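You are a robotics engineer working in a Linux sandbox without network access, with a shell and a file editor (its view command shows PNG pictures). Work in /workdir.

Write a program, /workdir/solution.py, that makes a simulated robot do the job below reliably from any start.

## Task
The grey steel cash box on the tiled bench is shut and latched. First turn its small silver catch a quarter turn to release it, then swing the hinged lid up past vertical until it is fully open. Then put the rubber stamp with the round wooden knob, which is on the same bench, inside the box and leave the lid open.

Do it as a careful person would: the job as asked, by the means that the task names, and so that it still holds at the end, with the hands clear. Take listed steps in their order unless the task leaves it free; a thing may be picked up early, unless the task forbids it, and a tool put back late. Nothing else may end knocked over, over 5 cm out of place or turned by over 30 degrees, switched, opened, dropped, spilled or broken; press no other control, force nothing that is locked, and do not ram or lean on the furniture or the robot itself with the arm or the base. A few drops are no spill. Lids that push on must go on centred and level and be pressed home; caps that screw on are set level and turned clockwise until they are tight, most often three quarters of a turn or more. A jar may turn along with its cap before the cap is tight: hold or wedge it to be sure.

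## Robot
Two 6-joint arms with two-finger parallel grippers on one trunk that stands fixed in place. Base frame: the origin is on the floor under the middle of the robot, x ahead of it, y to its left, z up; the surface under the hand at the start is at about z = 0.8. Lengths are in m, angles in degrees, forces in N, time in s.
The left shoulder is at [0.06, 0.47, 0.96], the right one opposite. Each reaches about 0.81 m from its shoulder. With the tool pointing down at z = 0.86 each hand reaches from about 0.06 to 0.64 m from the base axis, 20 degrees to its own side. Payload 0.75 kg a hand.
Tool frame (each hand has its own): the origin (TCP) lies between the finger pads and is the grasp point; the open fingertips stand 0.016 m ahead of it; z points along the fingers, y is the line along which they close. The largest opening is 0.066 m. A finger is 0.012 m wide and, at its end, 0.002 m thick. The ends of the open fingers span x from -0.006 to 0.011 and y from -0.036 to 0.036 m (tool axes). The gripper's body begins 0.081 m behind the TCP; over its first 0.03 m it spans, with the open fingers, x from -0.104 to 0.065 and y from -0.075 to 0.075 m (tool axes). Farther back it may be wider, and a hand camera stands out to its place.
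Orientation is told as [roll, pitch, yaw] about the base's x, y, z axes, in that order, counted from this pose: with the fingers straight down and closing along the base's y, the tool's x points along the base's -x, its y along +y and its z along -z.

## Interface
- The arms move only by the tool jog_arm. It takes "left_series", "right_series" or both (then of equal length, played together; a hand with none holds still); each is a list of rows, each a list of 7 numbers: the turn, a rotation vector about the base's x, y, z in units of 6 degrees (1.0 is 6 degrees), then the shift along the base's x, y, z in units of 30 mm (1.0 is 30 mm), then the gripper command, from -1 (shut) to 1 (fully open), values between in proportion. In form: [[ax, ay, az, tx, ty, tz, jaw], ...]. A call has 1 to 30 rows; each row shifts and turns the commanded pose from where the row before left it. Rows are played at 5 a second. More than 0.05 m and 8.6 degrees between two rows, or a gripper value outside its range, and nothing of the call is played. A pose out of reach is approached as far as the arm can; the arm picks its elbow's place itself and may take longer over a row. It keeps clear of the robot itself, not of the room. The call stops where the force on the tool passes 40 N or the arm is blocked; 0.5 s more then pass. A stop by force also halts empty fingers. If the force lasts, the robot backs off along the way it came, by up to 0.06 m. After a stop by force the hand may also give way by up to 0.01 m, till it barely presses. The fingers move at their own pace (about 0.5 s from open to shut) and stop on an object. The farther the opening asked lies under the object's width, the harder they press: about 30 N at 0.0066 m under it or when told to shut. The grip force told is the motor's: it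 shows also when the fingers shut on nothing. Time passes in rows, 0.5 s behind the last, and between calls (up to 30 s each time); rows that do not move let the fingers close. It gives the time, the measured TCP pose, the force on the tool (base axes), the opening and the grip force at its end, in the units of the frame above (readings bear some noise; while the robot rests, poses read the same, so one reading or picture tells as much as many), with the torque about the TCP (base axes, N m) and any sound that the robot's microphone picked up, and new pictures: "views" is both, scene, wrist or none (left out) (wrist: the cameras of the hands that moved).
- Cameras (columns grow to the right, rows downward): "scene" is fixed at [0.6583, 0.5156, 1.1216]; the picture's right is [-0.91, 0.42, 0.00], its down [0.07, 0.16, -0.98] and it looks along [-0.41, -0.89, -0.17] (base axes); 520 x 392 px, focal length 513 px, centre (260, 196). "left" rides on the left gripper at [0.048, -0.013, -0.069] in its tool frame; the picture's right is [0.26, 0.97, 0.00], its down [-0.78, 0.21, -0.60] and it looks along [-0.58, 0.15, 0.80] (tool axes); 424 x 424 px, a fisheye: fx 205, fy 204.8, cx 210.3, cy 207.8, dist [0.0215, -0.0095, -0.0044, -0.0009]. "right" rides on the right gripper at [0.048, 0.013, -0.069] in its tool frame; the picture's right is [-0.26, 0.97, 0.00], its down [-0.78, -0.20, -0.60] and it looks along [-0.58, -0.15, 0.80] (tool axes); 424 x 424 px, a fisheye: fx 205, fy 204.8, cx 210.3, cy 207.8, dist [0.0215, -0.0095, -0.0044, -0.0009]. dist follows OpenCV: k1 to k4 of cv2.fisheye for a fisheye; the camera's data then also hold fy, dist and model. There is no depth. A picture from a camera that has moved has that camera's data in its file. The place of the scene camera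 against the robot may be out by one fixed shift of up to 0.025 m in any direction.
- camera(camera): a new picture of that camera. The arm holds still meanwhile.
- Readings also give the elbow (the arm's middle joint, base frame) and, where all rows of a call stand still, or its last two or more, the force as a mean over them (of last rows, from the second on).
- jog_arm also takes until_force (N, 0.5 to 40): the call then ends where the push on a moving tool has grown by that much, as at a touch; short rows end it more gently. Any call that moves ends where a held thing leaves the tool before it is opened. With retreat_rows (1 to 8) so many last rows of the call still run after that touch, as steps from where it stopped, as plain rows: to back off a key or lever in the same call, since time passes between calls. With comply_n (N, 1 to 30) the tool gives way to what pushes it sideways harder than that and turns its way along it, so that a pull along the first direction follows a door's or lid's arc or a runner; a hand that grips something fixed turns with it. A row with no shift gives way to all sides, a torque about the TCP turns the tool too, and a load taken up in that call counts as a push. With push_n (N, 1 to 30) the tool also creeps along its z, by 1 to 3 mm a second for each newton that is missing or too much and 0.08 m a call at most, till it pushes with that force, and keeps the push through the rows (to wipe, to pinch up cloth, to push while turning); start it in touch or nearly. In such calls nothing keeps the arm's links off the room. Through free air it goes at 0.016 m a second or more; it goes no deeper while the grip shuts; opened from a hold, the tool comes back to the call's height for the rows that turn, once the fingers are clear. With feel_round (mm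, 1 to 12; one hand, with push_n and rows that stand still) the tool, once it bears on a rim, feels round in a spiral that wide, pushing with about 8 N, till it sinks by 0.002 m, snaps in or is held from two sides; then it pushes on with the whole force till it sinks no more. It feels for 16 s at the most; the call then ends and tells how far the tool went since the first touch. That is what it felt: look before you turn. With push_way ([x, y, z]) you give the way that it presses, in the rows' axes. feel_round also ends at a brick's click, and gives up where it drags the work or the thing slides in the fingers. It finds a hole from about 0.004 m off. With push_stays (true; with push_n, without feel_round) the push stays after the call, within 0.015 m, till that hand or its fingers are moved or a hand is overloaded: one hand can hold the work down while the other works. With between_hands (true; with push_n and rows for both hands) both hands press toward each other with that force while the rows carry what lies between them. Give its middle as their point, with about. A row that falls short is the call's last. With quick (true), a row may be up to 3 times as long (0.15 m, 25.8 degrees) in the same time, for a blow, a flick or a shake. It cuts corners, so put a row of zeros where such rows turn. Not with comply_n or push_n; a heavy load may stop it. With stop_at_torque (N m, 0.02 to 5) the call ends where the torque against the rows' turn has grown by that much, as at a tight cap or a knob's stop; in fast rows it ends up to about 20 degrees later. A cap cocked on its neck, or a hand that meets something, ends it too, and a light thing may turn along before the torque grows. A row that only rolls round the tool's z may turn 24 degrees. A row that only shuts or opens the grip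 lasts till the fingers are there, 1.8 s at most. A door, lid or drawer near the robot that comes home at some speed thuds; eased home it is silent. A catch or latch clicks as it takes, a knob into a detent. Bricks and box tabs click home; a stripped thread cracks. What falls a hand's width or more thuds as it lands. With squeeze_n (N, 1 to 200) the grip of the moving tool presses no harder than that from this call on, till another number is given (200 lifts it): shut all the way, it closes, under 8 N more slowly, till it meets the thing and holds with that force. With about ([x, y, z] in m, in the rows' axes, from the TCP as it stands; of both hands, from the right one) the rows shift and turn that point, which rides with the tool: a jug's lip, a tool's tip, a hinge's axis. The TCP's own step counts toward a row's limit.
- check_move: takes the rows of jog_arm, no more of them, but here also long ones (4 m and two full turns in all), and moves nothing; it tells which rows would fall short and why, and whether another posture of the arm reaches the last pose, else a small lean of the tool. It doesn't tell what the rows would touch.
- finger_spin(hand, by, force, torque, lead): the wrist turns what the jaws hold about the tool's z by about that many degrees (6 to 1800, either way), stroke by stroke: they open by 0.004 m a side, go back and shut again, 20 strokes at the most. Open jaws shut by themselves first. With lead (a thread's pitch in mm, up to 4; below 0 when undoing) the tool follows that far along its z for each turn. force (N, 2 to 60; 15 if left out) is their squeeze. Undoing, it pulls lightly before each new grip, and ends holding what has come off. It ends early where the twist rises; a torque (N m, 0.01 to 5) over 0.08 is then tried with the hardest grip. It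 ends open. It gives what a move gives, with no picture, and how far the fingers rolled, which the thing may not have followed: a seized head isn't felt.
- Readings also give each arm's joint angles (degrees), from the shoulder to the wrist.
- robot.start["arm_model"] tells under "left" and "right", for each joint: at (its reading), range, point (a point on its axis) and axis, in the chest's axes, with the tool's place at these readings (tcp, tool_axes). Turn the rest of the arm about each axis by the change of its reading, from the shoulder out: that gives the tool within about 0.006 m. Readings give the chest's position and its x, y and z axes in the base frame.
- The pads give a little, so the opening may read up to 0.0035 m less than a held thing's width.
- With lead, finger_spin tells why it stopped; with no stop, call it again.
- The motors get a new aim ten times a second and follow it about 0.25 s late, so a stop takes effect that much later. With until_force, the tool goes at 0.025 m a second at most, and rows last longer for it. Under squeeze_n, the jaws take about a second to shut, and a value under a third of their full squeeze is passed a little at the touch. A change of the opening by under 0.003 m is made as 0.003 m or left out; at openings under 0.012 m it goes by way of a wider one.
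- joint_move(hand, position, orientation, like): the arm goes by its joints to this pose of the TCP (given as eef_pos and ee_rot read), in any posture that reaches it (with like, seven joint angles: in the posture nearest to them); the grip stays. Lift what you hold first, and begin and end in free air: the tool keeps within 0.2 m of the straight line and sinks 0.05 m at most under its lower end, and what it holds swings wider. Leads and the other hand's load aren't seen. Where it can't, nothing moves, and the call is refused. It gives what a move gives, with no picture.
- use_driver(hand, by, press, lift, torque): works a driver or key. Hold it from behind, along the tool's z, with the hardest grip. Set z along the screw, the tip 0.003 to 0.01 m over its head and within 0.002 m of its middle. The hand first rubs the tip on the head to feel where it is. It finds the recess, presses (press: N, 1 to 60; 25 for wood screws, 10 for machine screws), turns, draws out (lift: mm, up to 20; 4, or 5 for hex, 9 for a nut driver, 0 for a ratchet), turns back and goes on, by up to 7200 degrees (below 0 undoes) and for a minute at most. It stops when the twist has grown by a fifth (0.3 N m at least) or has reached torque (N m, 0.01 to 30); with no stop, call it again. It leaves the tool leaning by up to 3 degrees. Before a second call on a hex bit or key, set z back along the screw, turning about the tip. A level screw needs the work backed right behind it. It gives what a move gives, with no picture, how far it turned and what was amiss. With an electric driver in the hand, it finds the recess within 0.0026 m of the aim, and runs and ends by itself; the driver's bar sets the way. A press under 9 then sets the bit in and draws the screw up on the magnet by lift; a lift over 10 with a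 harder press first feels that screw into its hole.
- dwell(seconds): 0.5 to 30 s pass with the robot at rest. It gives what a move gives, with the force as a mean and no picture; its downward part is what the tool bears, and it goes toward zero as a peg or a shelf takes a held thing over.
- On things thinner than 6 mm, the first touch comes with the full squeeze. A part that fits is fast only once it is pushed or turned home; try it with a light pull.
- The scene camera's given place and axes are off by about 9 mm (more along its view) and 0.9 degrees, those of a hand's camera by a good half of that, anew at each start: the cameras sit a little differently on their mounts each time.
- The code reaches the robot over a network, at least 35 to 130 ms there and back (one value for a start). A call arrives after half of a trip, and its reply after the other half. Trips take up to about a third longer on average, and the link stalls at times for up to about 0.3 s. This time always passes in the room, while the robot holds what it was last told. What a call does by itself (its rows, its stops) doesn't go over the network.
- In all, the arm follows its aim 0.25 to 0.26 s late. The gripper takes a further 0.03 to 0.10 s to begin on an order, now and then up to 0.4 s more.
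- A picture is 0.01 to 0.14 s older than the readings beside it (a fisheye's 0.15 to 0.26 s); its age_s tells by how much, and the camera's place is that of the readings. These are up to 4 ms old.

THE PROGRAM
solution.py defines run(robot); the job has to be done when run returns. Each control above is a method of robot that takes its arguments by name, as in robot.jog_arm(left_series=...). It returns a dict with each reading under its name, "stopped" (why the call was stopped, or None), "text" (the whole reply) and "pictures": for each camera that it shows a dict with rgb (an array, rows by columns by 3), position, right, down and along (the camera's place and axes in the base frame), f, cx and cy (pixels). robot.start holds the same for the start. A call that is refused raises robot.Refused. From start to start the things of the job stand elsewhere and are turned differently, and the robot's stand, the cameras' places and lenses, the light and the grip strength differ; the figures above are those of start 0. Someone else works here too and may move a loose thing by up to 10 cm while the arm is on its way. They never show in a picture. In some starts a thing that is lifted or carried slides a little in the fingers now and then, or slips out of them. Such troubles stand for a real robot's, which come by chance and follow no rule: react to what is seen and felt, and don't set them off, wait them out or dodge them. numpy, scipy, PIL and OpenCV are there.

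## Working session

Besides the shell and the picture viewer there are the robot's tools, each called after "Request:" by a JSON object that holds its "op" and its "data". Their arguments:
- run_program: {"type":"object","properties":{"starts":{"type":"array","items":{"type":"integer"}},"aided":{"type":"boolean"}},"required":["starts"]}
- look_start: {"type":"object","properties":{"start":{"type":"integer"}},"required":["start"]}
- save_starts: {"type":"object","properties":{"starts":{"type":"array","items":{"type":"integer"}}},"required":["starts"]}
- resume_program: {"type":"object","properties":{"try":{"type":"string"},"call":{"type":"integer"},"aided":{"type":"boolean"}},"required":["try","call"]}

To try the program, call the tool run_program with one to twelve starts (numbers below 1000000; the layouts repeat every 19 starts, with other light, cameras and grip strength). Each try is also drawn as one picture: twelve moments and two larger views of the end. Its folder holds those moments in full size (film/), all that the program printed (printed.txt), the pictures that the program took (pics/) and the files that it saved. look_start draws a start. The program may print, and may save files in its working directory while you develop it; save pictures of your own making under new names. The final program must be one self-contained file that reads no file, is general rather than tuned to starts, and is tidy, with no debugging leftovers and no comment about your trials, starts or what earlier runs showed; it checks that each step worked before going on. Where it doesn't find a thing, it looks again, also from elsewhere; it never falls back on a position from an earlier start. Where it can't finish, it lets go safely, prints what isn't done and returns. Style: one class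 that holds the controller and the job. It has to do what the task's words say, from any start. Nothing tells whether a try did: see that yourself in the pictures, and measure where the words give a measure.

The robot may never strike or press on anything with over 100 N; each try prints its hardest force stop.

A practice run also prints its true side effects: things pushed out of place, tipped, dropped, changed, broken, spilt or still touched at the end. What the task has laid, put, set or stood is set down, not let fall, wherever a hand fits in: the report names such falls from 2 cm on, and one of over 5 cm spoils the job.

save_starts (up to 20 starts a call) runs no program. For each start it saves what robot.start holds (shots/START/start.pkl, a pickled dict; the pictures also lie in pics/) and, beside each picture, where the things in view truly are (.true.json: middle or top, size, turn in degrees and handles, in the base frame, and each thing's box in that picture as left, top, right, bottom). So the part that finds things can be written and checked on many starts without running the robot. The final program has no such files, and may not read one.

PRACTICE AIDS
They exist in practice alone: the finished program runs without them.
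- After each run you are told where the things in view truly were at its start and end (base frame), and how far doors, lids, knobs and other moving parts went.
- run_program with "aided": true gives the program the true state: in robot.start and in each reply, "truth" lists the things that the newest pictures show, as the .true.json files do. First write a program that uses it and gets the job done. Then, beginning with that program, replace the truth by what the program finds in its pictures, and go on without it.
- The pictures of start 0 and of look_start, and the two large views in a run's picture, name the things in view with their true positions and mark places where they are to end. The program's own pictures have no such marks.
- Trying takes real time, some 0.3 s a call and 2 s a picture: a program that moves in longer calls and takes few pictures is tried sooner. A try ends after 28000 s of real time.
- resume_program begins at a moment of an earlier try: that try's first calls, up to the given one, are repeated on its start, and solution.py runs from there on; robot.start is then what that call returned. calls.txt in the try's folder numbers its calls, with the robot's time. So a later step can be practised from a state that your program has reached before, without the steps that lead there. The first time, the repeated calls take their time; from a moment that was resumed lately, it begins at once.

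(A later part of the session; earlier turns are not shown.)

```bash
cd /workdir && cat src/b_see.py
```

```text
class CashBoxJob:
    """The controller of both arms and the job that they do."""

    def __init__(self, robot):
        self.robot = robot
        self.now = robot.start
        self.gap = {hand: min(self.now[hand + "_finger_gap"], MAX_GAP) for hand in SIDE}
        self.lag = {hand: np.zeros(6) for hand in SIDE}
        self.mount = {hand: (np.zeros(6), np.diag(MOUNT_SPREAD ** 2)) for hand in SIDE}
        self.last_posture = {hand: self.joints(hand) for hand in SIDE}
        # The estimate: the box's x, y and yaw, then each tool's true shift and turn from its readings.
        self.state = np.zeros(15)
        self.cov = np.diag(np.concatenate([[1, 1, 1], POSE_SPREAD, POSE_SPREAD]) ** 2)
        self.box_known = False
        self.lid = self.catch = 0
        self.stamp = self.held = None
        self.placed = False
        self.random = np.random.default_rng(0)

    # ---------------------------------------------------------------- where things are

    def reading(self, hand):
        """The TCP and the tool's axes as the motors tell them."""
        axes = Rotation.from_euler("xyz", self.now[hand + "_ee_rot"], degrees=True).as_matrix()
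        return np.array(self.now[hand + "_eef_pos"]), axes @ np.diag([-1.0, 1.0, -1.0])

    def joints(self, hand):
        return inverse(hand, *self.reading(hand))

    def corrected(self, hand, tcp, axes):
        error = self.state[SLOT[hand]]
        return tcp + error[:3], turn(error[3:]) @ axes

    def pose(self, hand):
        """The TCP and the tool's axes as they truly are, by the estimate."""
        return self.corrected(hand, *self.reading(hand))

    def joints_for(self, hand, tcp, axes):
        error = self.state[SLOT[hand]]
        return inverse(hand, tcp - error[:3], turn(-error[3:]) @ axes)

    def box_frame(self, place=None):
        x, y, yaw = self.state[:3] if place is None else place
        return np.array([x, y, BENCH]), rz(np.degrees(yaw))

    def on_box(self, point):
        origin, axes = self.box_frame()
        return origin + axes @ point

    def from_box(self, point):
        origin, axes = self.box_frame()
        return (point - origin) @ axes

    def stamp_place(self):
        """The stamp's middle, where it was last seen, in the box's frame."""
        return self.from_box(self.stamp.origin + self.stamp.axes @ STAMP_MIDDLE)

    # ---------------------------------------------------------------- cameras

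    def mounting(self, hand, error=None):
        """The camera's place and axes in the tool frame."""
        error, side = self.mount[hand][0] if error is None else error, SIDE[hand]
        axes = tool_axes(unit(np.array([-0.577, 0.153 * side, 0.8022])), np.array([-0.775, 0.205 * side, -0.597]))
        return np.array([0.048, -0.013 * side, -0.07]) + error[:3], turn(error[3:]) @ axes

    def camera(self, view, error=None):
        """The camera's place and axes in the base frame."""
        error = self.state[SLOT[view.hand]] if error is None else error
        tool = turn(error[3:]) @ view.axes
        return view.tcp + error[:3] + tool @ view.mount[0], tool @ view.mount[1]

    def pixels_of(self, view, points):
        eye, axes = self.camera(view)
        return project(view.lens, (points - eye) @ axes)

    def ground_of(self, view, height):
        """Where each pixel's ray meets the level so high above the bench."""
        eye, axes = self.camera(view)
        rays = view.rays @ axes.T
        return eye + rays * ((BENCH + height - eye[2]) / np.minimum(rays[..., 2:], -1e-3))

    def calibrate(self, view):
        """Refine the camera's mounting from the edges of the fingers in its picture."""
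        points, directions = [], []
        for corner, depths in ((3, np.linspace(0.002, 0.03, 12)), (0, np.linspace(0.003, 0.05, 12))):
            line = np.array([finger_section(view.gap, depth)[corner] for depth in depths])
            points += list(line)
            directions += [unit(line[-1] - line[0])] * len(line)
        points += [[x, view.gap / 2, TIPS[2]] for x in np.linspace(0.001, 0.0045, 4)]
        directions += [X] * 4
        points, directions = (np.concatenate([a, np.multiply(a, [1, -1, 1])]) for a in (points, directions))

        def place(error):
            eye, axes = self.mounting(view.hand, error)
            return (points - eye) @ axes, directions @ axes

        free = np.zeros(view.colour.shape[:2], np.float32)
        mean, cov = self.mount[view.hand]
        starts = [mean] + list(self.random.multivariate_normal(mean, cov, 6))
        fits = [fit_edges(view, free, place, x, mean, cov, (24, 14, 8, 4, 3, 3), 0.8) for x in starts]
        support = [edge_support(view, free, *place(fit.x))[0] for fit in fits]
        if max(support) > 0.7 * len(points):
            fit = fits[int(np.argmax(support))]
            self.mount[view.hand] = fit.x, np.linalg.inv(np.linalg.inv(cov) + fit.info)

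    def read_picture(self, hand, calibrate=False):
        """Prepare the hand's newest picture: even out the light, mask the fingers, mark what is wooden."""
        picture = self.now["pictures"][hand]
        lens = SimpleNamespace(focus=np.array([picture["f"], picture["fy"]]), bend=[*picture["dist"][::-1], 1],
                               centre=np.array([picture["cx"], picture["cy"]]))
        rgb = cv2.GaussianBlur(picture["rgb"].astype(np.float32), (0, 0), 0.7)
        tcp, axes = self.reading(hand)
        view = SimpleNamespace(hand=hand, tcp=tcp, axes=axes, lens=lens, rays=pixel_rays(lens, rgb.shape),
                               gap=self.now[hand + "_finger_gap"], mount=self.mounting(hand))
        self.age_estimate(hand)

        in_lens = view.rays[..., 2] > cos(57.5)
        ground = self.ground_of(view, 0)[..., :2]
        on_bench = in_lens & (ground > WORK_LOW - [0, 0.1]).all(2) & (ground < WORK_HIGH + 0.1).all(2)
        colours = rgb[on_bench if on_bench.sum() > 3000 else in_lens]
        brightness = colours.min(1)
        low, high = np.percentile(brightness, [80, 94])
        view.colour = rgb / np.median(colours[(brightness >= low) & (brightness <= high)], 0).clip(40)

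        if calibrate:
            self.calibrate(view)
            view.mount = self.mounting(hand)
        hidden = (~in_lens).astype(np.uint8)
        hidden[[0, -1]] = hidden[:, [0, -1]] = 1
        depths = np.linspace(0, 0.09, 19)
        for side, near, far in [(side, *pair) for side in (1, -1) for pair in zip(depths, depths[1:])]:
            piece = np.concatenate([finger_section(view.gap, near), finger_section(view.gap, far)])
            piece[[2, 3, 6, 7], 0] += 0.003 * (near > 0.04)
            fill_hull(hidden, project(lens, (piece * [1, side, 1] - view.mount[0]) @ view.mount[1]))
        view.hidden = grow(hidden, 3)

        red, green, blue = np.moveaxis(cv2.GaussianBlur(view.colour, (0, 0), 0.8), 2, 0)
        warmth = (red - blue) / (red + green + blue + 0.15)
        view.wood = (warmth > 0.115) & (green > blue) & (green > 0.4 * red) & ~view.hidden
        view.hidden_from_box = (view.hidden | grow(view.wood, 3)).astype(np.float32)
        return view

    def age_estimate(self, hand):
        """The tool's error changes with the arm's posture: forget it as far as the arm has moved."""
        posture = self.joints(hand)
        change = np.linalg.norm(wrap(posture - self.last_posture[hand]) * [1, 1, 1, 1, 1, 0.25]) + 4
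        self.last_posture[hand] = posture
        keep, spread = np.ones(15), np.zeros(15)
        keep[SLOT[hand]], spread[SLOT[hand]] = np.exp(-0.5 * (change / 90) ** 2), POSE_SPREAD
        self.state = self.state * keep
        self.cov = self.cov * np.outer(keep, keep) + np.diag(spread ** 2 * (1 - keep ** 2))

    # ---------------------------------------------------------------- seeing the box

    def box_edges(self, view, x, parts, names):
        """A function that puts the visible edges of the named parts into the camera's frame."""
        spacing = {"body": 0.006, "lid": 0.008, "tab": 0.0045, "tongue": 0.0031, "wing": 0.0031}
        origin, axes = self.box_frame(x[:3])
        eye = (self.camera(view, x[3:])[0] - origin) @ axes
        points, directions = map(np.concatenate, zip(*[edge_samples(parts[n], spacing[n], eye) for n in names]))
        seen = in_sight(points, eye, parts.values())
        tab_middle, tab_axes, tab_half = parts["tab"]
        from_seam = (points - tab_middle) @ tab_axes + tab_half * X
        seen &= (abs(from_seam) > [1e-4, TAB_Y, 0.0021]).any(1)
        if "lid" in parts:
            seen &= abs(from_seam[:, 0] + 2 * BOX_X) > 1e-4
        points, directions = points[seen], directions[seen]

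        def place(at):
            (origin, axes), (eye, camera) = self.box_frame(at[:3]), self.camera(view, at[3:])
            return (points @ axes.T + origin - eye) @ camera, directions @ axes.T @ camera

        return place

    def support(self, view, x, names, lid=None, catch=None):
        """The share of the named parts' visible edges that the picture bears out, and their number."""
        parts = box_blocks(self.lid if lid is None else lid, self.catch if catch is None else catch)
        hits, count = edge_support(view, view.hidden_from_box, *self.box_edges(view, x, parts, names)(x))
        return hits / (count + 4), count

    def box_guesses(self, view):
        """Places (x, y, yaw) where something grey fills the box's footprint and has edges round its top."""
        cell = 0.004
        xs, ys = (np.arange(low - 0.12, high + 0.12, cell) for low, high in zip(WORK_LOW, WORK_HIGH))
        grid = np.dstack(np.meshgrid(xs, ys, [BENCH], indexing="ij"))
        foot, top = self.pixels_of(view, grid + Z * 0.004), self.pixels_of(view, grid + Z * RIM)
        brightness = view.colour.mean(2)
        grey = np.clip((0.88 - brightness) / 0.08, 0, 2) * (np.ptp(view.colour, axis=2) < 0.3 * brightness + 0.04) - 1
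        grey[view.hidden_from_box > 0] = 0
        filled = np.minimum(sample(grey, foot), sample(grey, top))
        filled[grid[..., 0] < WORK_LOW[0]] = -1
        slopes = np.dstack(np.gradient(sample(brightness, top)))
        slopes[grow(sample(view.hidden_from_box, top, 1), 1)] = 0
        span = np.arange(-36, 37) * cell
        offsets = np.dstack(np.meshgrid(span, span, [0], indexing="ij"))

        def mean_over(image, region):
            kernel = (region / region.sum()).astype(np.float32)
            return cv2.filter2D(image.astype(np.float32), -1, kernel, borderType=cv2.BORDER_CONSTANT)

        yaws, scores = np.arange(0, 180, 5), []
        for yaw in yaws:
            beyond = abs(offsets @ rz(yaw))[..., :2] - [BOX_X, BOX_Y]
            across = abs(slopes @ rz(yaw)[:2, :2])
            score = mean_over(filled, beyond.max(2) < 0) - 0.3 * mean_over(filled, abs(beyond.max(2) - 0.012) < 0.012)
            for axis in (0, 1):
                edges = np.clip((across[..., axis] - 2 * across[..., 1 - axis]) / 0.04, 0, 1)
                side = (abs(beyond[..., axis]) < cell) & (beyond[..., 1 - axis] < 0)
                score += 0.7 * mean_over(cv2.dilate(edges, np.ones((3, 3))), side)
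            scores.append(score)
        scores = np.array(scores)
        tops = (scores == maximum_filter(scores, (5, 7, 7), mode=("wrap", "nearest", "nearest"))) & (scores > 0.6)
        best = sorted(np.argwhere(tops), key=lambda index: -scores[tuple(index)])[:8]
        return [[xs[i], ys[j], np.radians(yaws[k])] for k, i, j in best]

    def fit_box(self, view, start, reaches):
        """Fit the box to a picture from a first guess, which binds its place only loosely."""
        names = ["body", "tab"] + ["lid"] * bool(self.lid)
        slot, parts = SLOT[view.hand], box_blocks(self.lid, self.catch)
        mean, cov = np.concatenate([start[:3], self.state[slot]]), np.diag([0.03 ** 2] * 2 + [0.3 ** 2] * 7)
        cov[3:, 3:] = self.cov[slot, slot]
        fit = SimpleNamespace(x=np.array(start, float))
        for stage in (reaches, (3, 3)):
            place = self.box_edges(view, fit.x, parts, names)
            fit = fit_edges(view, view.hidden_from_box, place, fit.x, mean, cov, stage, 2.0)
        fit.share, fit.count = self.support(view, fit.x, names)
        fit.score = fit.share - 0.004 * (fit.x - mean) @ np.linalg.solve(cov, fit.x - mean)
        if not self.plausible(view, fit):
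            fit.score = 0
        return fit

    def plausible(self, view, fit):
        """Whether a fit is near the box's last place or, at first sight, on the bench, well in view and grey."""
        if self.box_known:
            shift = fit.x[:3] - self.state[:3]
            return fit.count > 25 and np.linalg.norm(shift[:2]) < 0.16 and np.cos(shift[2]) > 0.7
        (origin, axes), (eye, camera) = self.box_frame(fit.x[:3]), self.camera(view, fit.x[3:])
        top = np.dstack(np.meshgrid(*np.linspace(-0.85, 0.85, 12) * [[BOX_X], [BOX_Y]], [LID_TOP]))
        brightness = sample(view.colour.mean(2), project(view.lens, (origin + top @ axes.T - eye) @ camera))
        return fit.count > 100 and origin[0] > WORK_LOW[0] + 0.05 and 0.3 < np.median(brightness) < 0.92

    def front_evidence(self, view, x):
        """How well tab and catch show at the side taken for the front."""
        return self.support(view, x, ["tab"])[0] + self.support(view, x, ["tongue", "wing"])[0]

    def search_box(self, view):
        """The best fit of the box: near its last place, else anywhere in the picture; None if there is no guess."""
        slot, fits = SLOT[view.hand], []
        error = self.state[slot]

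        def best():
            return max(fits, key=lambda fit: fit.score, default=None)

        def scatter(x, count):
            spread = np.concatenate([[0.012, 0.012, 0.04], np.sqrt(self.cov.diagonal()[slot]) / 2])
            return [self.fit_box(view, start, (12, 8, 5)) for start in self.random.normal(x, spread, (count, 9))]

        if self.box_known:
            last = np.concatenate([self.state[:3], error])
            fits += [self.fit_box(view, last, reaches) for reaches in ((5,), (12, 8, 5))] + scatter(last, 6)
        if not fits or best().score < 0.84:
            for guess, half_turn in product(self.box_guesses(view), (0, np.pi)):
                if not self.box_known or np.cos(guess[2] + half_turn - self.state[2]) > 0.6:
                    fits.append(self.fit_box(view, np.concatenate([guess + half_turn * Z, error]), (14, 10, 7, 4)))
            for rank in (0, 1, 2, 0, 0)[:len(fits)]:
                fits += scatter(sorted(fits, key=lambda fit: -fit.score)[rank].x, 6)
        if self.box_known or not fits:
            return best()
        both = [best(), self.fit_box(view, best().x + np.pi * np.eye(9)[2], (5,))]
        evidence = [self.front_evidence(view, fit.x) for fit in both]
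        return both[int(np.argmax(evidence))] if abs(evidence[0] - evidence[1]) > 0.25 else None

    def see_box(self, view):
        """Find the box in a picture and update the estimate; tells whether it was found."""
        return self.adopt(view, self.search_box(view))

    def adopt(self, view, fit):
        """Update the estimate by a fit of the box, if it is a good one."""
        if fit is None or fit.score < (0.65 if self.box_known else 0.7):
            return False
        used = np.r_[0:3, SLOT[view.hand]]
        fit.x[2] = self.state[2] + np.radians(wrap(np.degrees(fit.x[2] - self.state[2])))
        if not self.box_known or not self.fuse(fit, used, 25):
            self.state[:3] = fit.x[:3]
            self.loosen_box(0.1, 60)
            self.fuse(fit, used, np.inf)
        self.box_known = True
        return True

    def fuse(self, fit, used, limit):
        """Merge a fit into the estimate, unless the two disagree by more than the limit."""
        prior = np.linalg.inv(self.cov)
        info, pull, off = prior.copy(), np.zeros(15), fit.x - self.state[used]
        info[np.ix_(used, used)] += fit.info
        pull[used] = fit.pull + fit.info @ off
        step = np.linalg.solve(info, pull)
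        rest = step[used] - off
        if step @ prior @ step + rest @ fit.info @ rest - 2 * fit.pull @ rest > limit:
            return False
        self.state, self.cov = self.state + step, np.linalg.inv(info)
        self.cov = (self.cov + self.cov.T) / 2
        return True

    def loosen_box(self, shift, angle):
        self.cov[:3, :3] += np.diag([shift, shift, np.radians(angle)]) ** 2

    def measure(self, view, x, part, angles):
        """The angle of the lid or the catch that fits the picture best, or None where none fits."""
        names, shares = ["lid", "tab"] if part == "lid" else ["tongue", "wing"], []
        for angle in angles:
            place = self.box_edges(view, x, box_blocks(**{"lid": self.lid, "catch": self.catch, part: angle}), names)

            def shifted(shift):
                return place(x + np.pad(shift, (3, 3)))

            fit = fit_edges(view, view.hidden_from_box, shifted, np.zeros(3), np.zeros(3),
                            np.eye(3) * 0.0012 ** 2, (4, 3), 1.0)
            hits, count = edge_support(view, view.hidden_from_box, *shifted(fit.x))
            shares.append(hits / max(count + 4, 30))
        shares = gaussian_filter1d(shares, 1.0)
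        return angles[int(np.argmax(shares))] if max(shares) > (0.6 if part == "lid" else 0.5) else None

    def see_catch(self, view):
        """Find the box and measure how far its catch is turned; tells whether that worked."""
        fit = self.search_box(view)
        angle = self.measure(view, fit.x, "catch", range(-9, 103, 3)) if self.adopt(view, fit) else None
        if angle is not None:
            self.catch = np.clip(angle, 0, CATCH_OPEN)
        return angle is not None

    def see_lid(self, view):
        """Find the box and measure how far its lid is open; tells whether the picture showed that clearly."""
        before, self.lid = self.lid, LID_OPEN
        fit = self.search_box(view)
        self.lid = self.measure(view, fit.x, "lid", range(70, 110, 2)) or 0
        fit = self.search_box(view)
        if (self.lid or self.support(view, fit.x, ["tab"])[0] > 0.5) and self.adopt(view, fit):
            return True
        self.lid = before
        return False

    def lid_follows(self, view):
        """Whether the picture shows the lid a little way off the rim, and not the whole box tipped up."""
        x, shares = self.state[np.r_[0:3, SLOT[view.hand]]], []
        for angle in range(4, LID_AJAR + 5):
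            self.lid = angle
            shares += [self.fit_box(view, x, reaches).share for reaches in ((6, 4), (12, 8, 5))]
        self.lid = 0
        return max(shares) > 0.56

    def lid_is_missing(self, view):
        """Whether the open lid's edges ought to show in the picture and do not."""
        share, count = self.support(view, self.state[np.r_[0:3, SLOT[view.hand]]], ["lid"])
        return count >= 10 and share < 0.15

    # ---------------------------------------------------------------- seeing the stamp

    def wood_before_goods(self, view):
        """The wooden pixels without the goods at the bench's far side, which are as brown as the stamp."""
        ahead = self.ground_of(view, 0)[..., 0]
        patches = cv2.connectedComponents(view.wood.astype(np.uint8))[1]
        endless = patches[view.wood & (grow(view.hidden, 2) | (ahead > CARTON + 0.2))]
        return view.wood & ~(np.isin(patches, endless) & (ahead > CARTON - 0.005))

    def stamp_score(self, view, origin, axes):
        """How well the stamp's outline at this pose and the wood about it cover each other, from 0 to 1."""
        hulls = [self.pixels_of(view, origin + hull @ axes.T) for hull in STAMP_HULLS]
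        every = np.concatenate(hulls)
        margin = 0.4 * np.ptp(every, axis=0).max()
        low, high = (every.min(0) - margin).clip(0).astype(int), (every.max(0) + margin).clip(0).astype(int)
        window = np.s_[low[1]:high[1], low[0]:high[0]]
        sure = view.stamp_wood[window]
        if not sure.any():
            return 0
        outline = np.zeros(sure.shape, np.uint8)
        for hull in hulls:
            fill_hull(outline, hull - low)
        inside = outline > 0
        area, shown, filled, surely_filled, outside = map(np.count_nonzero, (
            inside, inside & ~view.hidden[window], inside & view.wood[window], inside & sure, sure & ~inside))
        return min(filled, 3 * surely_filled) / (max(shown, 0.7 * area, 40) + outside)

    def fit_stamp(self, view, origin, axes, spread):
        """The score and the pose of the best fit near a pose; spread is the likely shift and turn from it."""
        middle = origin + axes @ STAMP_MIDDLE
        steps = np.diag([1.0, 1, 0, 10, 10, 40])
        steps[2, :3] = 1.5 * unit(middle - self.camera(view)[0])

        def pose(x):
            turned = turn(x[3:]) @ axes
            return middle + x[:3] - turned @ STAMP_MIDDLE, turned

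        def merit(x):
            return self.stamp_score(view, *pose(x)) - 0.02 * ((x / spread) ** 2).sum()

        best, size = np.zeros(6), 0.008
        score = merit(best)
        while size > 0.0004:
            before = score
            for step in np.concatenate([steps, -steps]):
                value = merit(best + size * step)
                if value > score:
                    score, best = value, best + size * step
            if score < before + 0.001:
                size /= 2
        return score, *pose(best)

    def stamp_guesses(self, view):
        """Ways of resting and places of the stamp's middle: as last seen, and for each patch of wood on the bench."""
        if self.stamp is not None:
            yield self.stamp.rest, (self.stamp.origin + self.stamp.axes @ STAMP_MIDDLE)[:2]
        eye, camera = self.camera(view)
        _, _, stats, centres = cv2.connectedComponentsWithStats(grow(view.stamp_wood, 1).astype(np.uint8))
        for area, (column, row) in zip(stats[1:, cv2.CC_STAT_AREA], centres[1:].astype(int)):
            ray = camera @ view.rays[row, column]
            for rest, height in enumerate(REST_HEIGHTS):
                distance = (BENCH + height - eye[2]) / min(ray[2], -1e-3)
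                place = (eye + distance * ray)[:2]
                on_bench = (place > WORK_LOW - 0.03).all() and (place < WORK_HIGH).all()
                if on_bench and 0.0005 < area * (distance / view.lens.focus[0]) ** 2 < 0.008:
                    yield rest, place

    def see_stamp(self, view):
        """Find the stamp on the bench or in the box, standing or lying; tells whether it was found."""
        view.stamp_wood = self.wood_before_goods(view)
        likely, found = UPRIGHT if self.stamp is None else self.stamp.rest, []
        for rest, place in self.stamp_guesses(view):
            turned = [rz(yaw) @ STAMP_RESTS[rest] for yaw in range(0, 360, 20)]
            poses = [(np.append(place, BENCH + REST_HEIGHTS[rest]) - axes @ STAMP_MIDDLE, axes) for axes in turned]
            start = max(poses, key=lambda pose: self.stamp_score(view, *pose))
            score, origin, axes = self.fit_stamp(view, *start, RESTING_SPREAD)
            found.append(SimpleNamespace(score=score - 0.04 * (rest != likely), origin=origin, axes=axes, rest=rest))
        best = max(found, key=lambda stamp: stamp.score, default=None)
        if best is None or best.score < 0.62:
            return False
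        self.stamp = best
        return True

    def see_held_stamp(self, view):
        """Measure how the stamp sits in the fingers, since it may slide there or swing about its knob."""
        tcp, axes = self.pose(view.hand)
        view.stamp_wood = view.wood
        knob, fits = tcp + axes @ (self.held[0] + self.held[1] @ KNOB), []
        for swing in range(-120, 121, 20):
            turned = axes @ ry(swing) @ self.held[1]
            score, *pose = self.fit_stamp(view, knob - turned @ KNOB, turned, HELD_SPREAD)
            fits.append((score - 0.04 * bool(swing), *pose))
        score, origin, turned = max(fits, key=lambda fit: fit[0])
        if score > 0.65:
            self.held = (origin - tcp) @ axes, axes.T @ turned
```

```bash
cd /workdir && cat src/c_move.py src/d_plan.py
```

```text
    # ---------------------------------------------------------------- moving

    def jog(self, hand, rows, views="none", **options):
        """Play rows with the hand's present opening; tells whether they all ran."""
        jaw = float(2 * self.gap[hand] / MAX_GAP - 1)
        for first in range(0, len(rows), 30):
            series = [[*map(float, row), jaw] for row in rows[first:first + 30]]
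            self.now = self.robot.jog_arm(**{hand + "_series": series}, views=views, **options)
            if self.now["stopped"]:
                self.lag[hand] = np.zeros(6)
                return False
        return True

    def follow(self, hand, postures, step=0.03, gain=1.0):
        """Go through these postures, aiming each joint past its goal by the lag that friction gives it."""
        start = aim = self.joints(hand)
        lag, rows = self.lag[hand], []
        last = forward(hand, aim + lag)[2:]
        for posture in postures:
            change = wrap(posture - aim)
            moving = abs(change) > 0.06
            lag = np.where(moving, lag + gain * (np.sign(change) * DEAD_BAND - lag), lag)
            aim = np.where(moving, posture, aim)
            pose = forward(hand, aim + lag)[2:]
            rows += rows_between(last, pose, step)
            last = pose
        if not self.jog(hand, rows + [STILL]):
            return False
        end = self.joints(hand)
        arrived = wrap(end - start) * np.sign(lag) > 0.1
        self.lag[hand] = np.where(arrived, np.sign(lag) * DEAD_BAND, wrap(aim + lag - end).clip(-DEAD_BAND, DEAD_BAND))
        return True

    def line(self, hand, tcp, axes, step=0.015, gain=1.0):
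        """Move the tool straight to a pose."""
        here, turned = self.pose(hand)
        rotation = turn_between(turned, axes)
        count = int(np.ceil(max(np.linalg.norm(tcp - here) / step, np.linalg.norm(rotation) / 0.1, 1)))
        postures = [self.joints_for(hand, here + (tcp - here) * t, turn(rotation * t) @ turned)
                    for t in np.arange(1, count + 1) / count]
        return self.follow(hand, postures, gain=gain)

    def settle(self, hand, tcp, axes, tolerance=0.0015, tries=5):
        """Move straight to a pose and correct what is left; gives the remaining distance."""
        for attempt in range(tries):
            ran = self.line(hand, tcp, axes, gain=0.75 if attempt else 1.0)
            off = np.linalg.norm(self.pose(hand)[0] - tcp)
            if off < tolerance or not ran:
                break
        return off

    def withdraw(self, hand, distance):
        """Draw the tool back along its fingers."""
        tcp, axes = self.pose(hand)
        self.settle(hand, tcp - distance * axes[:, 2], axes, 0.008, 3)

    def set_gap(self, hand, gap):
        """Open or shut the fingers and wait for them; gives the opening reached."""
        self.gap[hand] = gap
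        self.jog(hand, [STILL] * 4)
        return self.now[hand + "_finger_gap"]

    def look(self, hand, calibrate=False):
        self.jog(hand, [STILL], views="wrist")
        return self.read_picture(hand, calibrate)

    # ---------------------------------------------------------------- planning

    def arm_spheres(self, hand, joints, local):
        """Centres and radii of spheres that fill the forearm, and of those given in the tool frame."""
        elbow, wrist, *pose = forward(hand, joints)
        tcp, axes = self.corrected(hand, *pose)
        return (np.concatenate([tcp + local[:, :3] @ axes.T, np.linspace(elbow, wrist, 8)]),
                np.concatenate([local[:, 3], [0.04] * 8]))

    def obstacles(self, hand, lid=None, touching=(), other_parked=False):
        """All that this arm must keep off: cuboids, some of which its fingertips may touch, and the other arm."""
        cuboids = {name: block(*limits) for name, limits in FIXED_BLOCKS.items()}
        if self.box_known:
            lid = self.lid if lid is None else lid
            parts = box_blocks(lid, self.catch)
            if lid:
                del parts["body"]
                middle, turned, half = parts["lid"]
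                swell = LID_BERTH / 2 * Z * ("lid" not in touching)
                parts["lid"] = middle + turned @ swell, turned, half + swell
                for axis, side in product((0, 1), (0, 1)):
                    limits = np.array([[-BOX_X, -BOX_Y, 0], [BOX_X, BOX_Y, RIM]])
                    limits[1 - side, axis] = limits[side, axis] + WALL * (1 - 2 * side)
                    parts["wall", axis, side] = block(*limits)
            origin, axes = self.box_frame()
            for name, (middle, turned, half) in parts.items():
                cuboids[name] = origin + axes @ middle, axes @ turned, half
        else:
            cuboids["unseen"] = block([*WORK_LOW, BENCH], [*WORK_HIGH, BENCH + 0.09])
        if self.stamp is not None:
            height = 0.02 if "stamp" in touching else 0.08
            cuboids["stamp"] = block([-0.034, -0.02, 0], [0.034, 0.02, height], self.stamp.axes, self.stamp.origin)
        other = OTHER[hand]
        middles, axes, halves = map(np.array, zip(*cuboids.values()))
        arm = self.arm_spheres(other, PARKED[other] if other_parked else self.joints(other), hand_spheres(MAX_GAP))
        return SimpleNamespace(middles=middles, axes=axes, halves=halves, arm=arm,
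                               touching=np.array([name in touching for name in cuboids]))

    def clearance(self, hand, joints, scene, spheres):
        """The least distance between the arm in this posture and the obstacles."""
        centres, radii = self.arm_spheres(hand, joints, spheres)
        beyond = abs((centres - scene.middles[:, None]) @ scene.axes) - scene.halves[:, None]
        to_blocks = np.linalg.norm(beyond.clip(0), axis=2) + beyond.max(2).clip(None, 0) - radii
        to_blocks[np.ix_(scene.touching, np.flatnonzero(spheres[:, 2] > -0.035))] = np.inf
        to_arm = cdist(centres, scene.arm[0]) - radii[:, None] - scene.arm[1] - 0.015
        return min(to_blocks.min(), to_arm.min())

    def cost(self, hand, poses, scene, gap, least_room=0.005):
        """What speaks against these poses: awkward postures and little room; infinite if one won't do."""
        postures = [self.joints_for(hand, *pose) for pose in poses]
        awkward = max(map(strain, postures))
        if awkward == np.inf or any(abs(a - b).max() > 150 for a, b in zip(postures, postures[1:])):
            return np.inf
        room = min(self.clearance(hand, joints, scene, hand_spheres(gap)) for joints in postures)
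        return awkward + 1000 * max(0, 0.022 - room) if room > least_room else np.inf

    def detour(self, hand, pose):
        """A small cost for being far from a pose, so that a plan is kept while it is good."""
        return 0.03 * abs(self.joints_for(hand, *pose) - self.joints(hand)).max()

    @staticmethod
    def cheapest(options, cost_of):
        """The best of (base cost, option) pairs, where cost_of(option) adds to the base; None if none will do."""
        best, least = None, np.inf
        for base, option in sorted(options, key=lambda pair: pair[0]):
            if base >= least:
                break
            total = base + cost_of(option)
            if total < least:
                best, least = option, total
        return best, least

    def route(self, hand, goal, margin):
        """Postures that lead to a goal and keep off the obstacles, or None."""
        start, scene = self.joints(hand), self.obstacles(hand)
        spheres = hand_spheres(self.gap[hand])
        if self.held is not None:
            origin, axes = self.held
            load = np.column_stack([origin + STAMP_SPHERES[:, :3] @ axes.T, STAMP_SPHERES[:, 3]])
            spheres = np.concatenate([hand_spheres(2 * KNOB_RADIUS), load])
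        ends = [(forward(hand, q)[2], self.clearance(hand, q, scene, spheres)) for q in (start, goal)]

        def between(a, b):
            return np.linspace(a, b, int(np.ceil((abs(b - a) / [2, 2, 3, 5, 5, 7]).max())) + 2)[1:]

        def free(a, b):
            for joints in self.random.permutation(between(a, b)):
                tcp = forward(hand, joints)[2]
                need = min(margin, *[room - 0.003 + 0.25 * np.linalg.norm(tcp - end) for end, room in ends])
                if self.clearance(hand, joints, scene, spheres) < need:
                    return False
            return True

        def effort(via):
            """The way's length in the joints; with a load, also how high it leads and how far it tips the load."""
            length = np.linalg.norm(([start, goal] - via) * [1, 1, 0.7, 0.4, 0.4, 0.15], axis=1).sum()
            if self.held is None:
                return length
            tcp, axes = forward(hand, via)[2:]
            return length + 600 * max(0, tcp[2] - BENCH - 0.16) - 60 * axes[2] @ forward(hand, start)[3][2]

        if free(start, goal):
            return between(start, goal)
        spread = np.array([20, 25, 25, 25, 25, 15]) * self.random.uniform(0.2, 1.6, (400, 1))
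        vias = start + (goal - start) * self.random.uniform(0, 1, (400, 1)) + self.random.normal(0, spread)
        vias = sorted(vias.clip(JOINT_LOW + 2, JOINT_HIGH - 2), key=effort)
        leaving, arriving = [], []
        for via in vias:
            leaves, arrives = free(start, via), free(via, goal)
            ways = [[via]] if leaves and arrives else (
                [[via, b] for b in arriving[:6]] * leaves + [[a, via] for a in leaving[:6]] * arrives)
            for way in ways:
                if len(way) == 1 or free(*way):
                    stops = [start, *way, goal]
                    return np.concatenate([between(a, b) for a, b in zip(stops, stops[1:])])
            leaving += [via] * leaves
            arriving += [via] * arrives
        return None

    def travel(self, hand, goal):
        """Bring the arm to a posture through free air; tells whether it got there."""
        for margin in (0.03, 0.022, 0.015):
            if abs(self.joints(hand) - goal).max() < 2.5:
                break
            postures = self.route(hand, goal, margin)
            if postures is not None and not self.follow(hand, postures):
                return False
        return abs(self.joints(hand) - goal).max() < 4

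    def park(self, hand):
        return self.travel(hand, PARKED[hand])

    def look_at(self, hand, target, distance, lean=25, swing=0, calibrate=False):
        """Take a picture of a place from about this distance and side; None if the arm can't."""
        scene, options = self.obstacles(hand, other_parked=True), []
        for scale, tilt, aside in product((1, 0.85, 0.7, 1.2), range(0, 61, 10), range(-60, 61, 15)):
            heading = bearing(target - SHOULDER[hand]) + aside
            axes = tool_axes(leaning(heading, tilt), rz(heading) @ Y)
            tcp = target - axes @ (scale * distance * unit(np.array([-0.08, 0, 1])) + self.mounting(hand)[0])
            options.append((0.5 * abs(tilt - lean) + 0.4 * abs(aside - swing) + 50 * abs(scale - 1), (tcp, axes)))
        pose, _ = self.cheapest(options, lambda pose: self.cost(hand, [pose], scene, MAX_GAP))
        if pose is None:
            return None
        self.park(OTHER[hand])
        self.travel(hand, self.joints_for(hand, *pose))
        return self.look(hand, calibrate)

    # ---------------------------------------------------------------- poses for the three steps

    def catch_pose(self, plan, angle, back=0.0):
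        """The fingers astride the catch's wing, with the catch at this angle."""
        along = self.box_frame()[1] @ rz(angle) @ X
        axes = tool_axes(plan.aim, plan.flip * np.cross(plan.aim, along))
        wing = self.on_box(PIVOT + 0.079 * Z) - 0.002 * along
        return wing + (0.004 - back) * plan.aim - axes @ TIPS, axes

    def plan_catch(self):
        """Choose the hand and its lean for turning the catch."""
        pivot, across = self.on_box(PIVOT), self.box_frame()[1] @ rz(self.catch) @ Y
        touching, options = ("body", "tab", "tongue", "wing", "bracket"), []
        scenes = {hand: self.obstacles(hand, None, touching, other_parked=True) for hand in SIDE}
        for hand, lean, aside, flip in product(SIDE, range(0, 56, 4), range(-45, 46, 15), (1, -1)):
            aim = leaning(bearing(pivot - SHOULDER[hand]) + aside, lean)
            plan = SimpleNamespace(hand=hand, aim=aim, flip=flip)
            pose = self.catch_pose(plan, self.catch, 0.05)
            options.append((lean + 25 * abs(aim @ across) + self.detour(hand, pose), plan))

        def cost_of(plan):
            poses = [self.catch_pose(plan, angle, back) for angle, back in (
                (self.catch, 0.045), (self.catch, 0), (50, 0), (100, 0), (100, 0.04))]
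            return self.cost(plan.hand, poses, scenes[plan.hand], CATCH_GAP)

        return self.cheapest(options, cost_of)[0]

    def fork_pose(self, plan, lid, back=0.0):
        """The open fingers round the tab, the lower one under it, with the lid at this angle.

        A pitch is the fingers' slope seen along the hinge, a skew their angle toward the hinge's line.
        Where reach is short, the fingers go deeper and slide along the raised lid's edge.
        Drawn back, they also rise, so that they come in over the box's top.
        """
        pitch, skew = plan.first + (plan.last - plan.first) * np.clip(lid / LID_OPEN, 0, 1)
        origin, box = self.box_frame()
        ahead, upward = ry(-pitch) @ -X, ry(-pitch) @ Z
        aim = box @ (ahead * cos(skew) + Y * sin(skew))
        axes = tool_axes(aim, plan.flip * box @ upward)
        depth = np.interp(lid, [10, 25], [0.0135 / cos(pitch), 0.044 if plan.slide else 0.028])
        tip = (HINGE + ry(-lid) @ X * (TAB_X - HINGE[0]) + np.interp(lid, [25, 55], [0, plan.slide]) * Y
               - (depth - 0.004 * abs(sin(skew))) * ry(-max(pitch, lid)) @ X)
        away = back * aim - 0.5 * max(0, back - FORK_STOPS[-1]) * Z
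        return origin + box @ (tip + upward * FORK_GAP / 2) - axes @ TIPS - away, axes

    def plan_lid(self):
        """Choose the hand and how it leans at the start and the end of the lid's swing."""
        options = []
        for hand, flip in product(SIDE, (1, -1)):
            scenes = {lid: self.obstacles(hand, lid, ("body", "lid", "tab"), other_parked=True)
                      for lid in (0, 20, 40, 60, 80, LID_OPEN)}

            def rated(lid, pitches, ideal, weight, slide=0):
                found = []
                for lean in map(np.array, product(pitches, range(-60, 61, 10))):
                    plan = SimpleNamespace(first=lean, last=lean, flip=flip, slide=slide)
                    poses = [self.fork_pose(plan, lid or FORK_BELOW, back) for back in (0, 0.045)]
                    found.append((weight * abs(lean[0] - ideal) + 0.008 * lean[1] ** 2 + 300 * abs(slide)
                                  + self.detour(hand, poses[1]) * (lid == 0)
                                  + self.cost(hand, poses, scenes[lid], FORK_GAP), lean, slide))
                return [entry for entry in sorted(found, key=lambda entry: entry[0])[:10] if entry[0] < np.inf]

            starts = rated(0, range(25, 51, 5), 36, 1.0)
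            ends = [end for slide in (0, -0.07, 0.07) for end in rated(LID_OPEN, range(5, 76, 10), 55, 0.4, slide)]
            for (cost_0, first, _), (cost_1, last, slide) in product(starts, ends):
                plan = SimpleNamespace(hand=hand, flip=flip, first=first, last=last, slide=slide, scenes=scenes)
                options.append((cost_0 + cost_1 + 0.05 * abs(first - last).sum(), plan))

        def cost_of(plan):
            return max(self.cost(plan.hand, [self.fork_pose(plan, a) for a in (lid - 1, lid)],
                                 plan.scenes[lid], FORK_GAP) for lid in (20, 40, 60, 80)) / 2

        return self.cheapest(options, cost_of)[0]

    def pick_pose(self, plan, back=0.0):
        """The open fingers either side of the stamp's knob."""
        knob = self.stamp.origin + self.stamp.axes @ KNOB
        knob[2] = max(knob[2], BENCH + 0.021)
        return knob - plan.axes @ [0.001, 0, back], plan.axes

    def lift(self):
        """The shift that takes the stamp off the ground and, where it is next to the box, away from that."""
        place = self.stamp_place()
        beyond = np.sign(place) * (abs(place) - [BOX_X, BOX_Y, 1]).clip(0)
        return LIFT * (Z + 0.5 * (outside_box(place) < 0.1) * self.box_frame()[1] @ unit(beyond))

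    def held_stamp(self, tcp, axes):
        """The stamp's origin and axes in the frame of a tool that grips it at this pose."""
        return (self.stamp.origin - tcp) @ axes, axes.T @ self.stamp.axes

    def place_pose(self, plan, above=0.0):
        """The tool's pose that rests the held stamp on the plan's spot, which is given in the box's frame."""
        points = (plan.held[0] + STAMP_POINTS @ plan.held[1].T) @ plan.axes.T
        middle = (points.min(0) + points.max(0)) / 2
        return self.on_box(plan.spot + above * Z) - [middle[0], middle[1], points[:, 2].min()], plan.axes

    def bench_spots(self, hand):
        """Free spots on the bench as (cost, spot) pairs: well away from the shut box, or near the other arm."""
        spots = []
        for place in map(np.array, product((0.31, 0.37, 0.43, 0.49), np.arange(-0.42, 0.11, 0.04), [BENCH])):
            spot = self.from_box(place)
            to_own, to_other = (np.linalg.norm(place - SHOULDER[arm]) for arm in (hand, OTHER[hand]))
            if outside_box(spot) > 0.075:
                spots.append((200 * to_other if self.lid else 20 * to_own - 400 * min(outside_box(spot), 0.17), spot))
        return spots

    def plan_place(self, hand, axes, held, spots):
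        """Choose the spot where the stamp is set down, the side that it rests on and how it is turned."""
        scene, options = self.obstacles(hand, None, ("stamp", "bench"), other_parked=True), []
        for up in STAMP_UPS @ (axes @ held[1]).T:
            level = turn(unit(np.cross(up, Z)) * np.arccos(np.clip(up[2], -1, 1))) @ axes
            if level[2, 2] < -cos(65):
                options += [(cost + 30 * (1 + level[2, 2]) + 40 * (1 - up[2]),
                             SimpleNamespace(hand=hand, axes=rz(yaw) @ level, held=held, spot=spot))
                            for yaw, (cost, spot) in product(range(0, 360, 15), spots)]

        def cost_of(plan):
            tcp, turned = self.place_pose(plan)
            poses = [(tcp + shift, turned) for shift in (0 * Z, 0.045 * Z, PLACE_ABOVE * Z, -0.06 * turned[:, 2])]
            return self.cost(hand, poses, scene, KNOB_GAP)

        return self.cheapest(options, cost_of)

    def pick_cost(self, plan, **limit):
        """What speaks against this grip and the lift after it, with the stamp where it was last seen."""
        touching = ("stamp", "carton") + ("bench",) * (self.stamp.rest != UPRIGHT)
        scene = self.obstacles(plan.hand, None, touching, other_parked=True)
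        tcp, axes = self.pick_pose(plan)
        poses = [self.pick_pose(plan, 0.06), (tcp, axes), (tcp + self.lift(), axes)]
        return self.cost(plan.hand, poses, scene, KNOB_GAP, **limit)

    def plan_pick(self):
        """Choose the hand and the grip on the knob, if possible so that this hand can set it down in the box."""
        options, places = [], {}
        for hand, lean, flip in product(SIDE, range(0, 61, 10), (1, -1)):
            if self.stamp.rest == UPRIGHT:
                headings = bearing(self.stamp.origin - SHOULDER[hand]) + np.arange(-90, 91, 15)
            else:
                headings = bearing(self.stamp.axes[:, 2]) + np.array([0, 180])
            for heading in headings:
                plan = SimpleNamespace(hand=hand, axes=tool_axes(leaning(heading, lean), flip * rz(heading) @ Y),
                                       kind=(hand, lean, flip, self.stamp.rest == UPRIGHT or heading))
                options.append((0.4 * lean + 4 * (flip < 0) + self.detour(hand, self.pick_pose(plan, 0.05)), plan))

        def cost_of(plan):
            cost, held = self.pick_cost(plan), self.held_stamp(*self.pick_pose(plan))
            if cost < np.inf and self.lid and plan.kind not in places:
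                places[plan.kind] = self.plan_place(plan.hand, plan.axes, held, BOX_SPOTS)[1]
            return 2 * cost + min(places.get(plan.kind, 0), SECOND_RELAY_COST if self.placed else RELAY_COST)

        return self.cheapest(options, cost_of)[0]
```

```bash
cd /workdir && cat src/e_job.py src/f_run.py
```

```text
    # ---------------------------------------------------------------- searching and closing in

    def search(self, see, viewpoints, name):
        """Look from one viewpoint after another until the thing is seen; gives that picture."""
        for hand, place, *how in viewpoints:
            view = self.look_at(hand, np.array([*place, BENCH + 0.03]), *how)
            if view is not None and see(view):
                return view
        raise RuntimeError(f"the {name} was not found")

    @staticmethod
    def views_of(place, distance, first):
        """Viewpoints from which each hand looks at a place, the given hand first."""
        return [(hand, place[:2], distance, lean, swing)
                for lean, swing in ((20, 0), (30, 30)) for hand in (first, OTHER[first])]

    def find_box(self, hand):
        """Look for the box where it was; failing that, doubt its lid or its place and search the bench."""
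        if self.box_known:
            with suppress(RuntimeError):
                return self.search(self.see_box, self.views_of(self.state, 0.38, hand), "cash box")
        if self.lid:
            return self.check_lid()
        self.box_known = False
        return self.search(self.see_box, BOX_VIEWS, "cash box")

    def find_stamp(self, hand):
        known = self.views_of(self.stamp.origin, 0.32, hand)[:2] if self.stamp is not None else []
        return self.search(self.see_stamp, known + STAMP_VIEWS, "stamp")

    def close_in(self, hand, pose_at, see, stops):
        """Near the work stop by stop, correcting the aim by each look; False if it was lost or has moved far."""
        first = pose_at(0)[0]
        self.park(OTHER[hand])
        if not self.travel(hand, self.joints_for(hand, *pose_at(stops[0]))):
            return False
        for back in stops:
            for _ in range(4):
                self.settle(hand, *pose_at(back), tolerance=0.003, tries=2)
                before = self.joints_for(hand, *pose_at(0))
                if not see(self.look(hand)) or np.linalg.norm(pose_at(0)[0] - first) > 0.035:
                    self.withdraw(hand, stops[0] - back)
                    return False
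                after = self.joints_for(hand, *pose_at(0))
                if np.linalg.norm(forward(hand, after)[2] - forward(hand, before)[2]) < 0.003:
                    break
        return True

    # ---------------------------------------------------------------- the catch

    def turn_catch(self):
        """Pinch the catch's wing, turn it, let go and measure how far it has gone."""
        plan = self.plan_catch()
        if plan is None:
            raise RuntimeError("the catch is out of reach")
        hand = plan.hand
        self.gap[hand] = CATCH_GAP
        if not self.close_in(hand, partial(self.catch_pose, plan, self.catch), self.see_box, CATCH_STOPS):
            self.find_box(hand)
            return
        self.settle(hand, *self.catch_pose(plan, self.catch))
        if 0.001 < self.set_gap(hand, 0) < 0.012:
            self.twist_wing(plan)
        self.set_gap(hand, 0.016)
        self.withdraw(hand, 0.05)
        self.check_catch(hand)

    def check_catch(self, hand):
        """Measure how far the catch is turned, after a touch that may have shifted the box."""
        self.loosen_box(0.015, 8)
        self.set_gap(hand, KNOB_GAP)
        if not self.see_catch(self.look(hand)):
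            self.search(self.see_catch, self.views_of(self.on_box(PIVOT), 0.25, hand) + BOX_VIEWS, "catch")

    def twist_wing(self, plan):
        """Turn the pinched wing to its stop, pressing down so that the light box stays put; less after a force stop."""
        poses = [self.catch_pose(plan, angle) for angle in np.linspace(self.catch, CATCH_OPEN + 8, 25)]
        press = partial(self.jog, plan.hand, push_way=[0, 0, -1])
        for force in CATCH_PRESSES:
            reached = np.argmin([np.linalg.norm(turn_between(self.pose(plan.hand)[1], axes)) for _, axes in poses])
            rows = [row for a, b in zip(poses[reached:], poses[reached + 1:]) for row in rows_between(a, b, 0.01)]
            if press([STILL] * 10, push_n=force) and press(rows, push_n=force):
                break
        press([STILL] * 15, push_n=1)

    # ---------------------------------------------------------------- the lid

    def open_lid(self):
        """Slip one finger under the lid's tab, follow the lid's arc to its stop and measure how far it is open."""
        plan = self.plan_lid()
        if plan is None:
            raise RuntimeError("the lid's tab is out of reach")
        hand, start = plan.hand, max(self.lid - 5, FORK_BELOW)
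        self.gap[hand] = FORK_GAP
        if not self.close_in(hand, partial(self.fork_pose, plan, start), self.see_box, FORK_STOPS):
            self.find_box(hand)
            return

        def swing(angles):
            self.follow(hand, [self.joints_for(hand, *self.fork_pose(plan, angle)) for angle in angles])

        self.settle(hand, *self.fork_pose(plan, start))
        if not self.lid:
            start = LID_AJAR + 1
            swing(LID_ARC[LID_ARC < start])
            if not self.lid_follows(self.look(hand)):
                swing(np.linspace(LID_AJAR, FORK_BELOW, 12))
                self.withdraw(hand, 0.05)
                self.check_catch(hand)
                self.catch = min(self.catch, CATCH_OPEN - 10)
                return
        swing(LID_ARC[LID_ARC >= start])
        self.withdraw(hand, 0.05)
        self.lid = LID_OPEN
        self.loosen_box(0.01, 5)
        self.check_lid_and_stamp(hand)

    def check_lid(self):
        """Look at the box from its front and measure how far the lid is open; gives that picture."""
        origin, axes = self.box_frame()
        hand = max(SIDE, key=lambda hand: unit(SHOULDER[hand] - origin) @ axes[:, 0])
        return self.search(self.see_lid, self.views_of(origin, 0.4, hand) + BOX_VIEWS, "lid")

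    def check_lid_and_stamp(self, hand):
        """Measure the lid and find the stamp, in one picture if that shows both."""
        if not self.see_stamp(self.check_lid()):
            self.find_stamp(hand)

    # ---------------------------------------------------------------- the stamp

    def holds_stamp(self, hand):
        return self.gap[hand] == 0 and self.now[hand + "_finger_gap"] > 0.012

    def pick_stamp(self, plan):
        """Grip the stamp's knob and lift it; tells whether the fingers closed on it."""
        def see(view):
            return self.see_stamp(view) and self.pick_cost(plan, least_room=0.002) < np.inf

        hand = plan.hand
        self.gap[hand] = KNOB_GAP
        if not self.close_in(hand, partial(self.pick_pose, plan), see, KNOB_STOPS):
            return False
        self.settle(hand, *self.pick_pose(plan), tolerance=0.002)
        if self.set_gap(hand, 0) < 0.022:
            self.set_gap(hand, KNOB_GAP)
            self.withdraw(hand, KNOB_STOPS[0])
            return False
        (tcp, axes), lift = self.pose(hand), self.lift()
        self.held, self.stamp, self.placed = self.held_stamp(tcp, axes), None, False
        self.line(hand, tcp + lift, axes)
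        self.see_held_stamp(self.look(hand))
        return True

    def carry_stamp(self, hand):
        """Bring the held stamp over the open box; gives the plan for setting it down, None if it can't go there."""
        def see(view):
            self.see_held_stamp(view)
            slid = np.linalg.norm(turn_between(plan.held[1], self.held[1])) > 0.2
            return self.holds_stamp(hand) and self.see_box(view) and not slid

        for _ in range(5):
            plan = self.plan_place(hand, self.pose(hand)[1], self.held, BOX_SPOTS)[0]
            if plan is None or not self.holds_stamp(hand):
                break
            arrived = self.close_in(hand, partial(self.place_pose, plan), see, (PLACE_ABOVE,))
            view = self.look(hand)
            if arrived:
                plan.held = self.held
                return None if self.lid_is_missing(view) else plan
            if self.holds_stamp(hand) and not self.see_box(view):
                self.find_box(hand)
        return None

    def go_to_bench(self, hand):
        """Bring the held stamp over a free spot of the bench; gives the plan for setting it down."""
        plan = self.plan_place(hand, self.pose(hand)[1], self.held, self.bench_spots(hand))[0]
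        if plan is not None and self.travel(hand, self.joints_for(hand, *self.place_pose(plan, LIFT))):
            return plan
        tcp, axes = self.pose(hand)
        return SimpleNamespace(axes=axes, held=self.held, spot=self.from_box(tcp) * [1, 1, 0])

    def lower_stamp(self, hand, plan):
        """Lower the stamp onto the plan's spot; False if it was lost or met something on the way."""
        return all(self.holds_stamp(hand) and self.settle(hand, *self.place_pose(plan, above), 0.0035, 2) < 0.018
                   for above in (0.025, -0.002))

    def set_down(self, hand, plan=None):
        """Set the stamp down as planned, else on the bench, and let go; tells whether it was held until it stood."""
        stands = plan is not None and self.lower_stamp(hand, plan)
        if not stands and self.holds_stamp(hand):
            if plan is not None:
                self.line(hand, *self.place_pose(plan, PLACE_ABOVE))
            stands = self.lower_stamp(hand, self.go_to_bench(hand))
        self.stamp = SimpleNamespace(origin=np.array([*self.pose(hand)[0][:2], BENCH]), axes=np.eye(3), rest=UPRIGHT)
        self.held = None
        self.set_gap(hand, KNOB_GAP)
        self.withdraw(hand, 0.06)
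        return stands

    def move_stamp(self):
        """Take the stamp to the box, or to where the other hand can take it on, then look where it is."""
        plan = self.plan_pick()
        if plan is None:
            raise RuntimeError("the stamp is out of reach")
        hand = plan.hand
        if self.pick_stamp(plan):
            stands = self.set_down(hand, self.carry_stamp(hand))
            self.check_lid_and_stamp(hand)
            self.placed = stands
        elif not self.see_stamp(self.look(hand)):
            self.find_stamp(hand)

    def make_room(self):
        """Move the stamp to a free spot if it crowds the shut box; tells whether that was tried."""
        place = self.stamp_place()[:2]
        crowds = not self.lid and outside_box(place) > 0 and (FREE_LOW < place).all() and (place < FREE_HIGH).all()
        plan = self.plan_pick() if crowds else None
        if plan is not None:
            if self.pick_stamp(plan):
                self.set_down(plan.hand)
            self.find_stamp(plan.hand)
            self.find_box(plan.hand)
        return plan is not None

    # ---------------------------------------------------------------- the job

    def prepare(self):
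        """Calibrate the hand cameras, then find the stamp and the box."""
        for hand in SIDE:
            self.read_picture(hand, calibrate=True)
        for hand in SIDE:
            self.set_gap(hand, CATCH_GAP)
            self.look(hand, calibrate=True)
            self.gap[hand] = MAX_GAP
        self.find_stamp("right")
        self.find_box("left")

    def steps_left(self):
        """The steps that the pictures do not show as done, in their order."""
        stowed = self.placed and outside_box(self.stamp_place()) < 0
        steps = [("release the catch", self.turn_catch, self.lid or self.catch >= CATCH_OPEN - 7),
                 ("open the lid", self.open_lid, self.lid >= LID_OPEN - 6),
                 ("set the stamp down in the box", self.move_stamp, stowed)]
        return [(name, step) for name, step, done in steps if not done]

    def let_go(self):
        """Set down what is still held and bring both hands clear of the work."""
        for hand in SIDE:
            if self.held is not None and self.gap[hand] == 0:
                self.set_down(hand)
        for hand in SIDE:
            self.park(hand)

    def run(self):
        """Do the first step that is left, again and again; whatever stops the job, end with the hands clear."""
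        try:
            self.prepare()
            for _ in range(MAX_STEPS):
                for _, step in self.steps_left()[:1]:
                    if not self.make_room():
                        step()
        except Exception as trouble:
            print(f"Stopped: {trouble}")
        with suppress(self.robot.Refused):
            self.let_go()
        for name, _ in self.steps_left():
            print(f"Not done: {name}")


def run(robot):
    CashBoxJob(robot).run()
```

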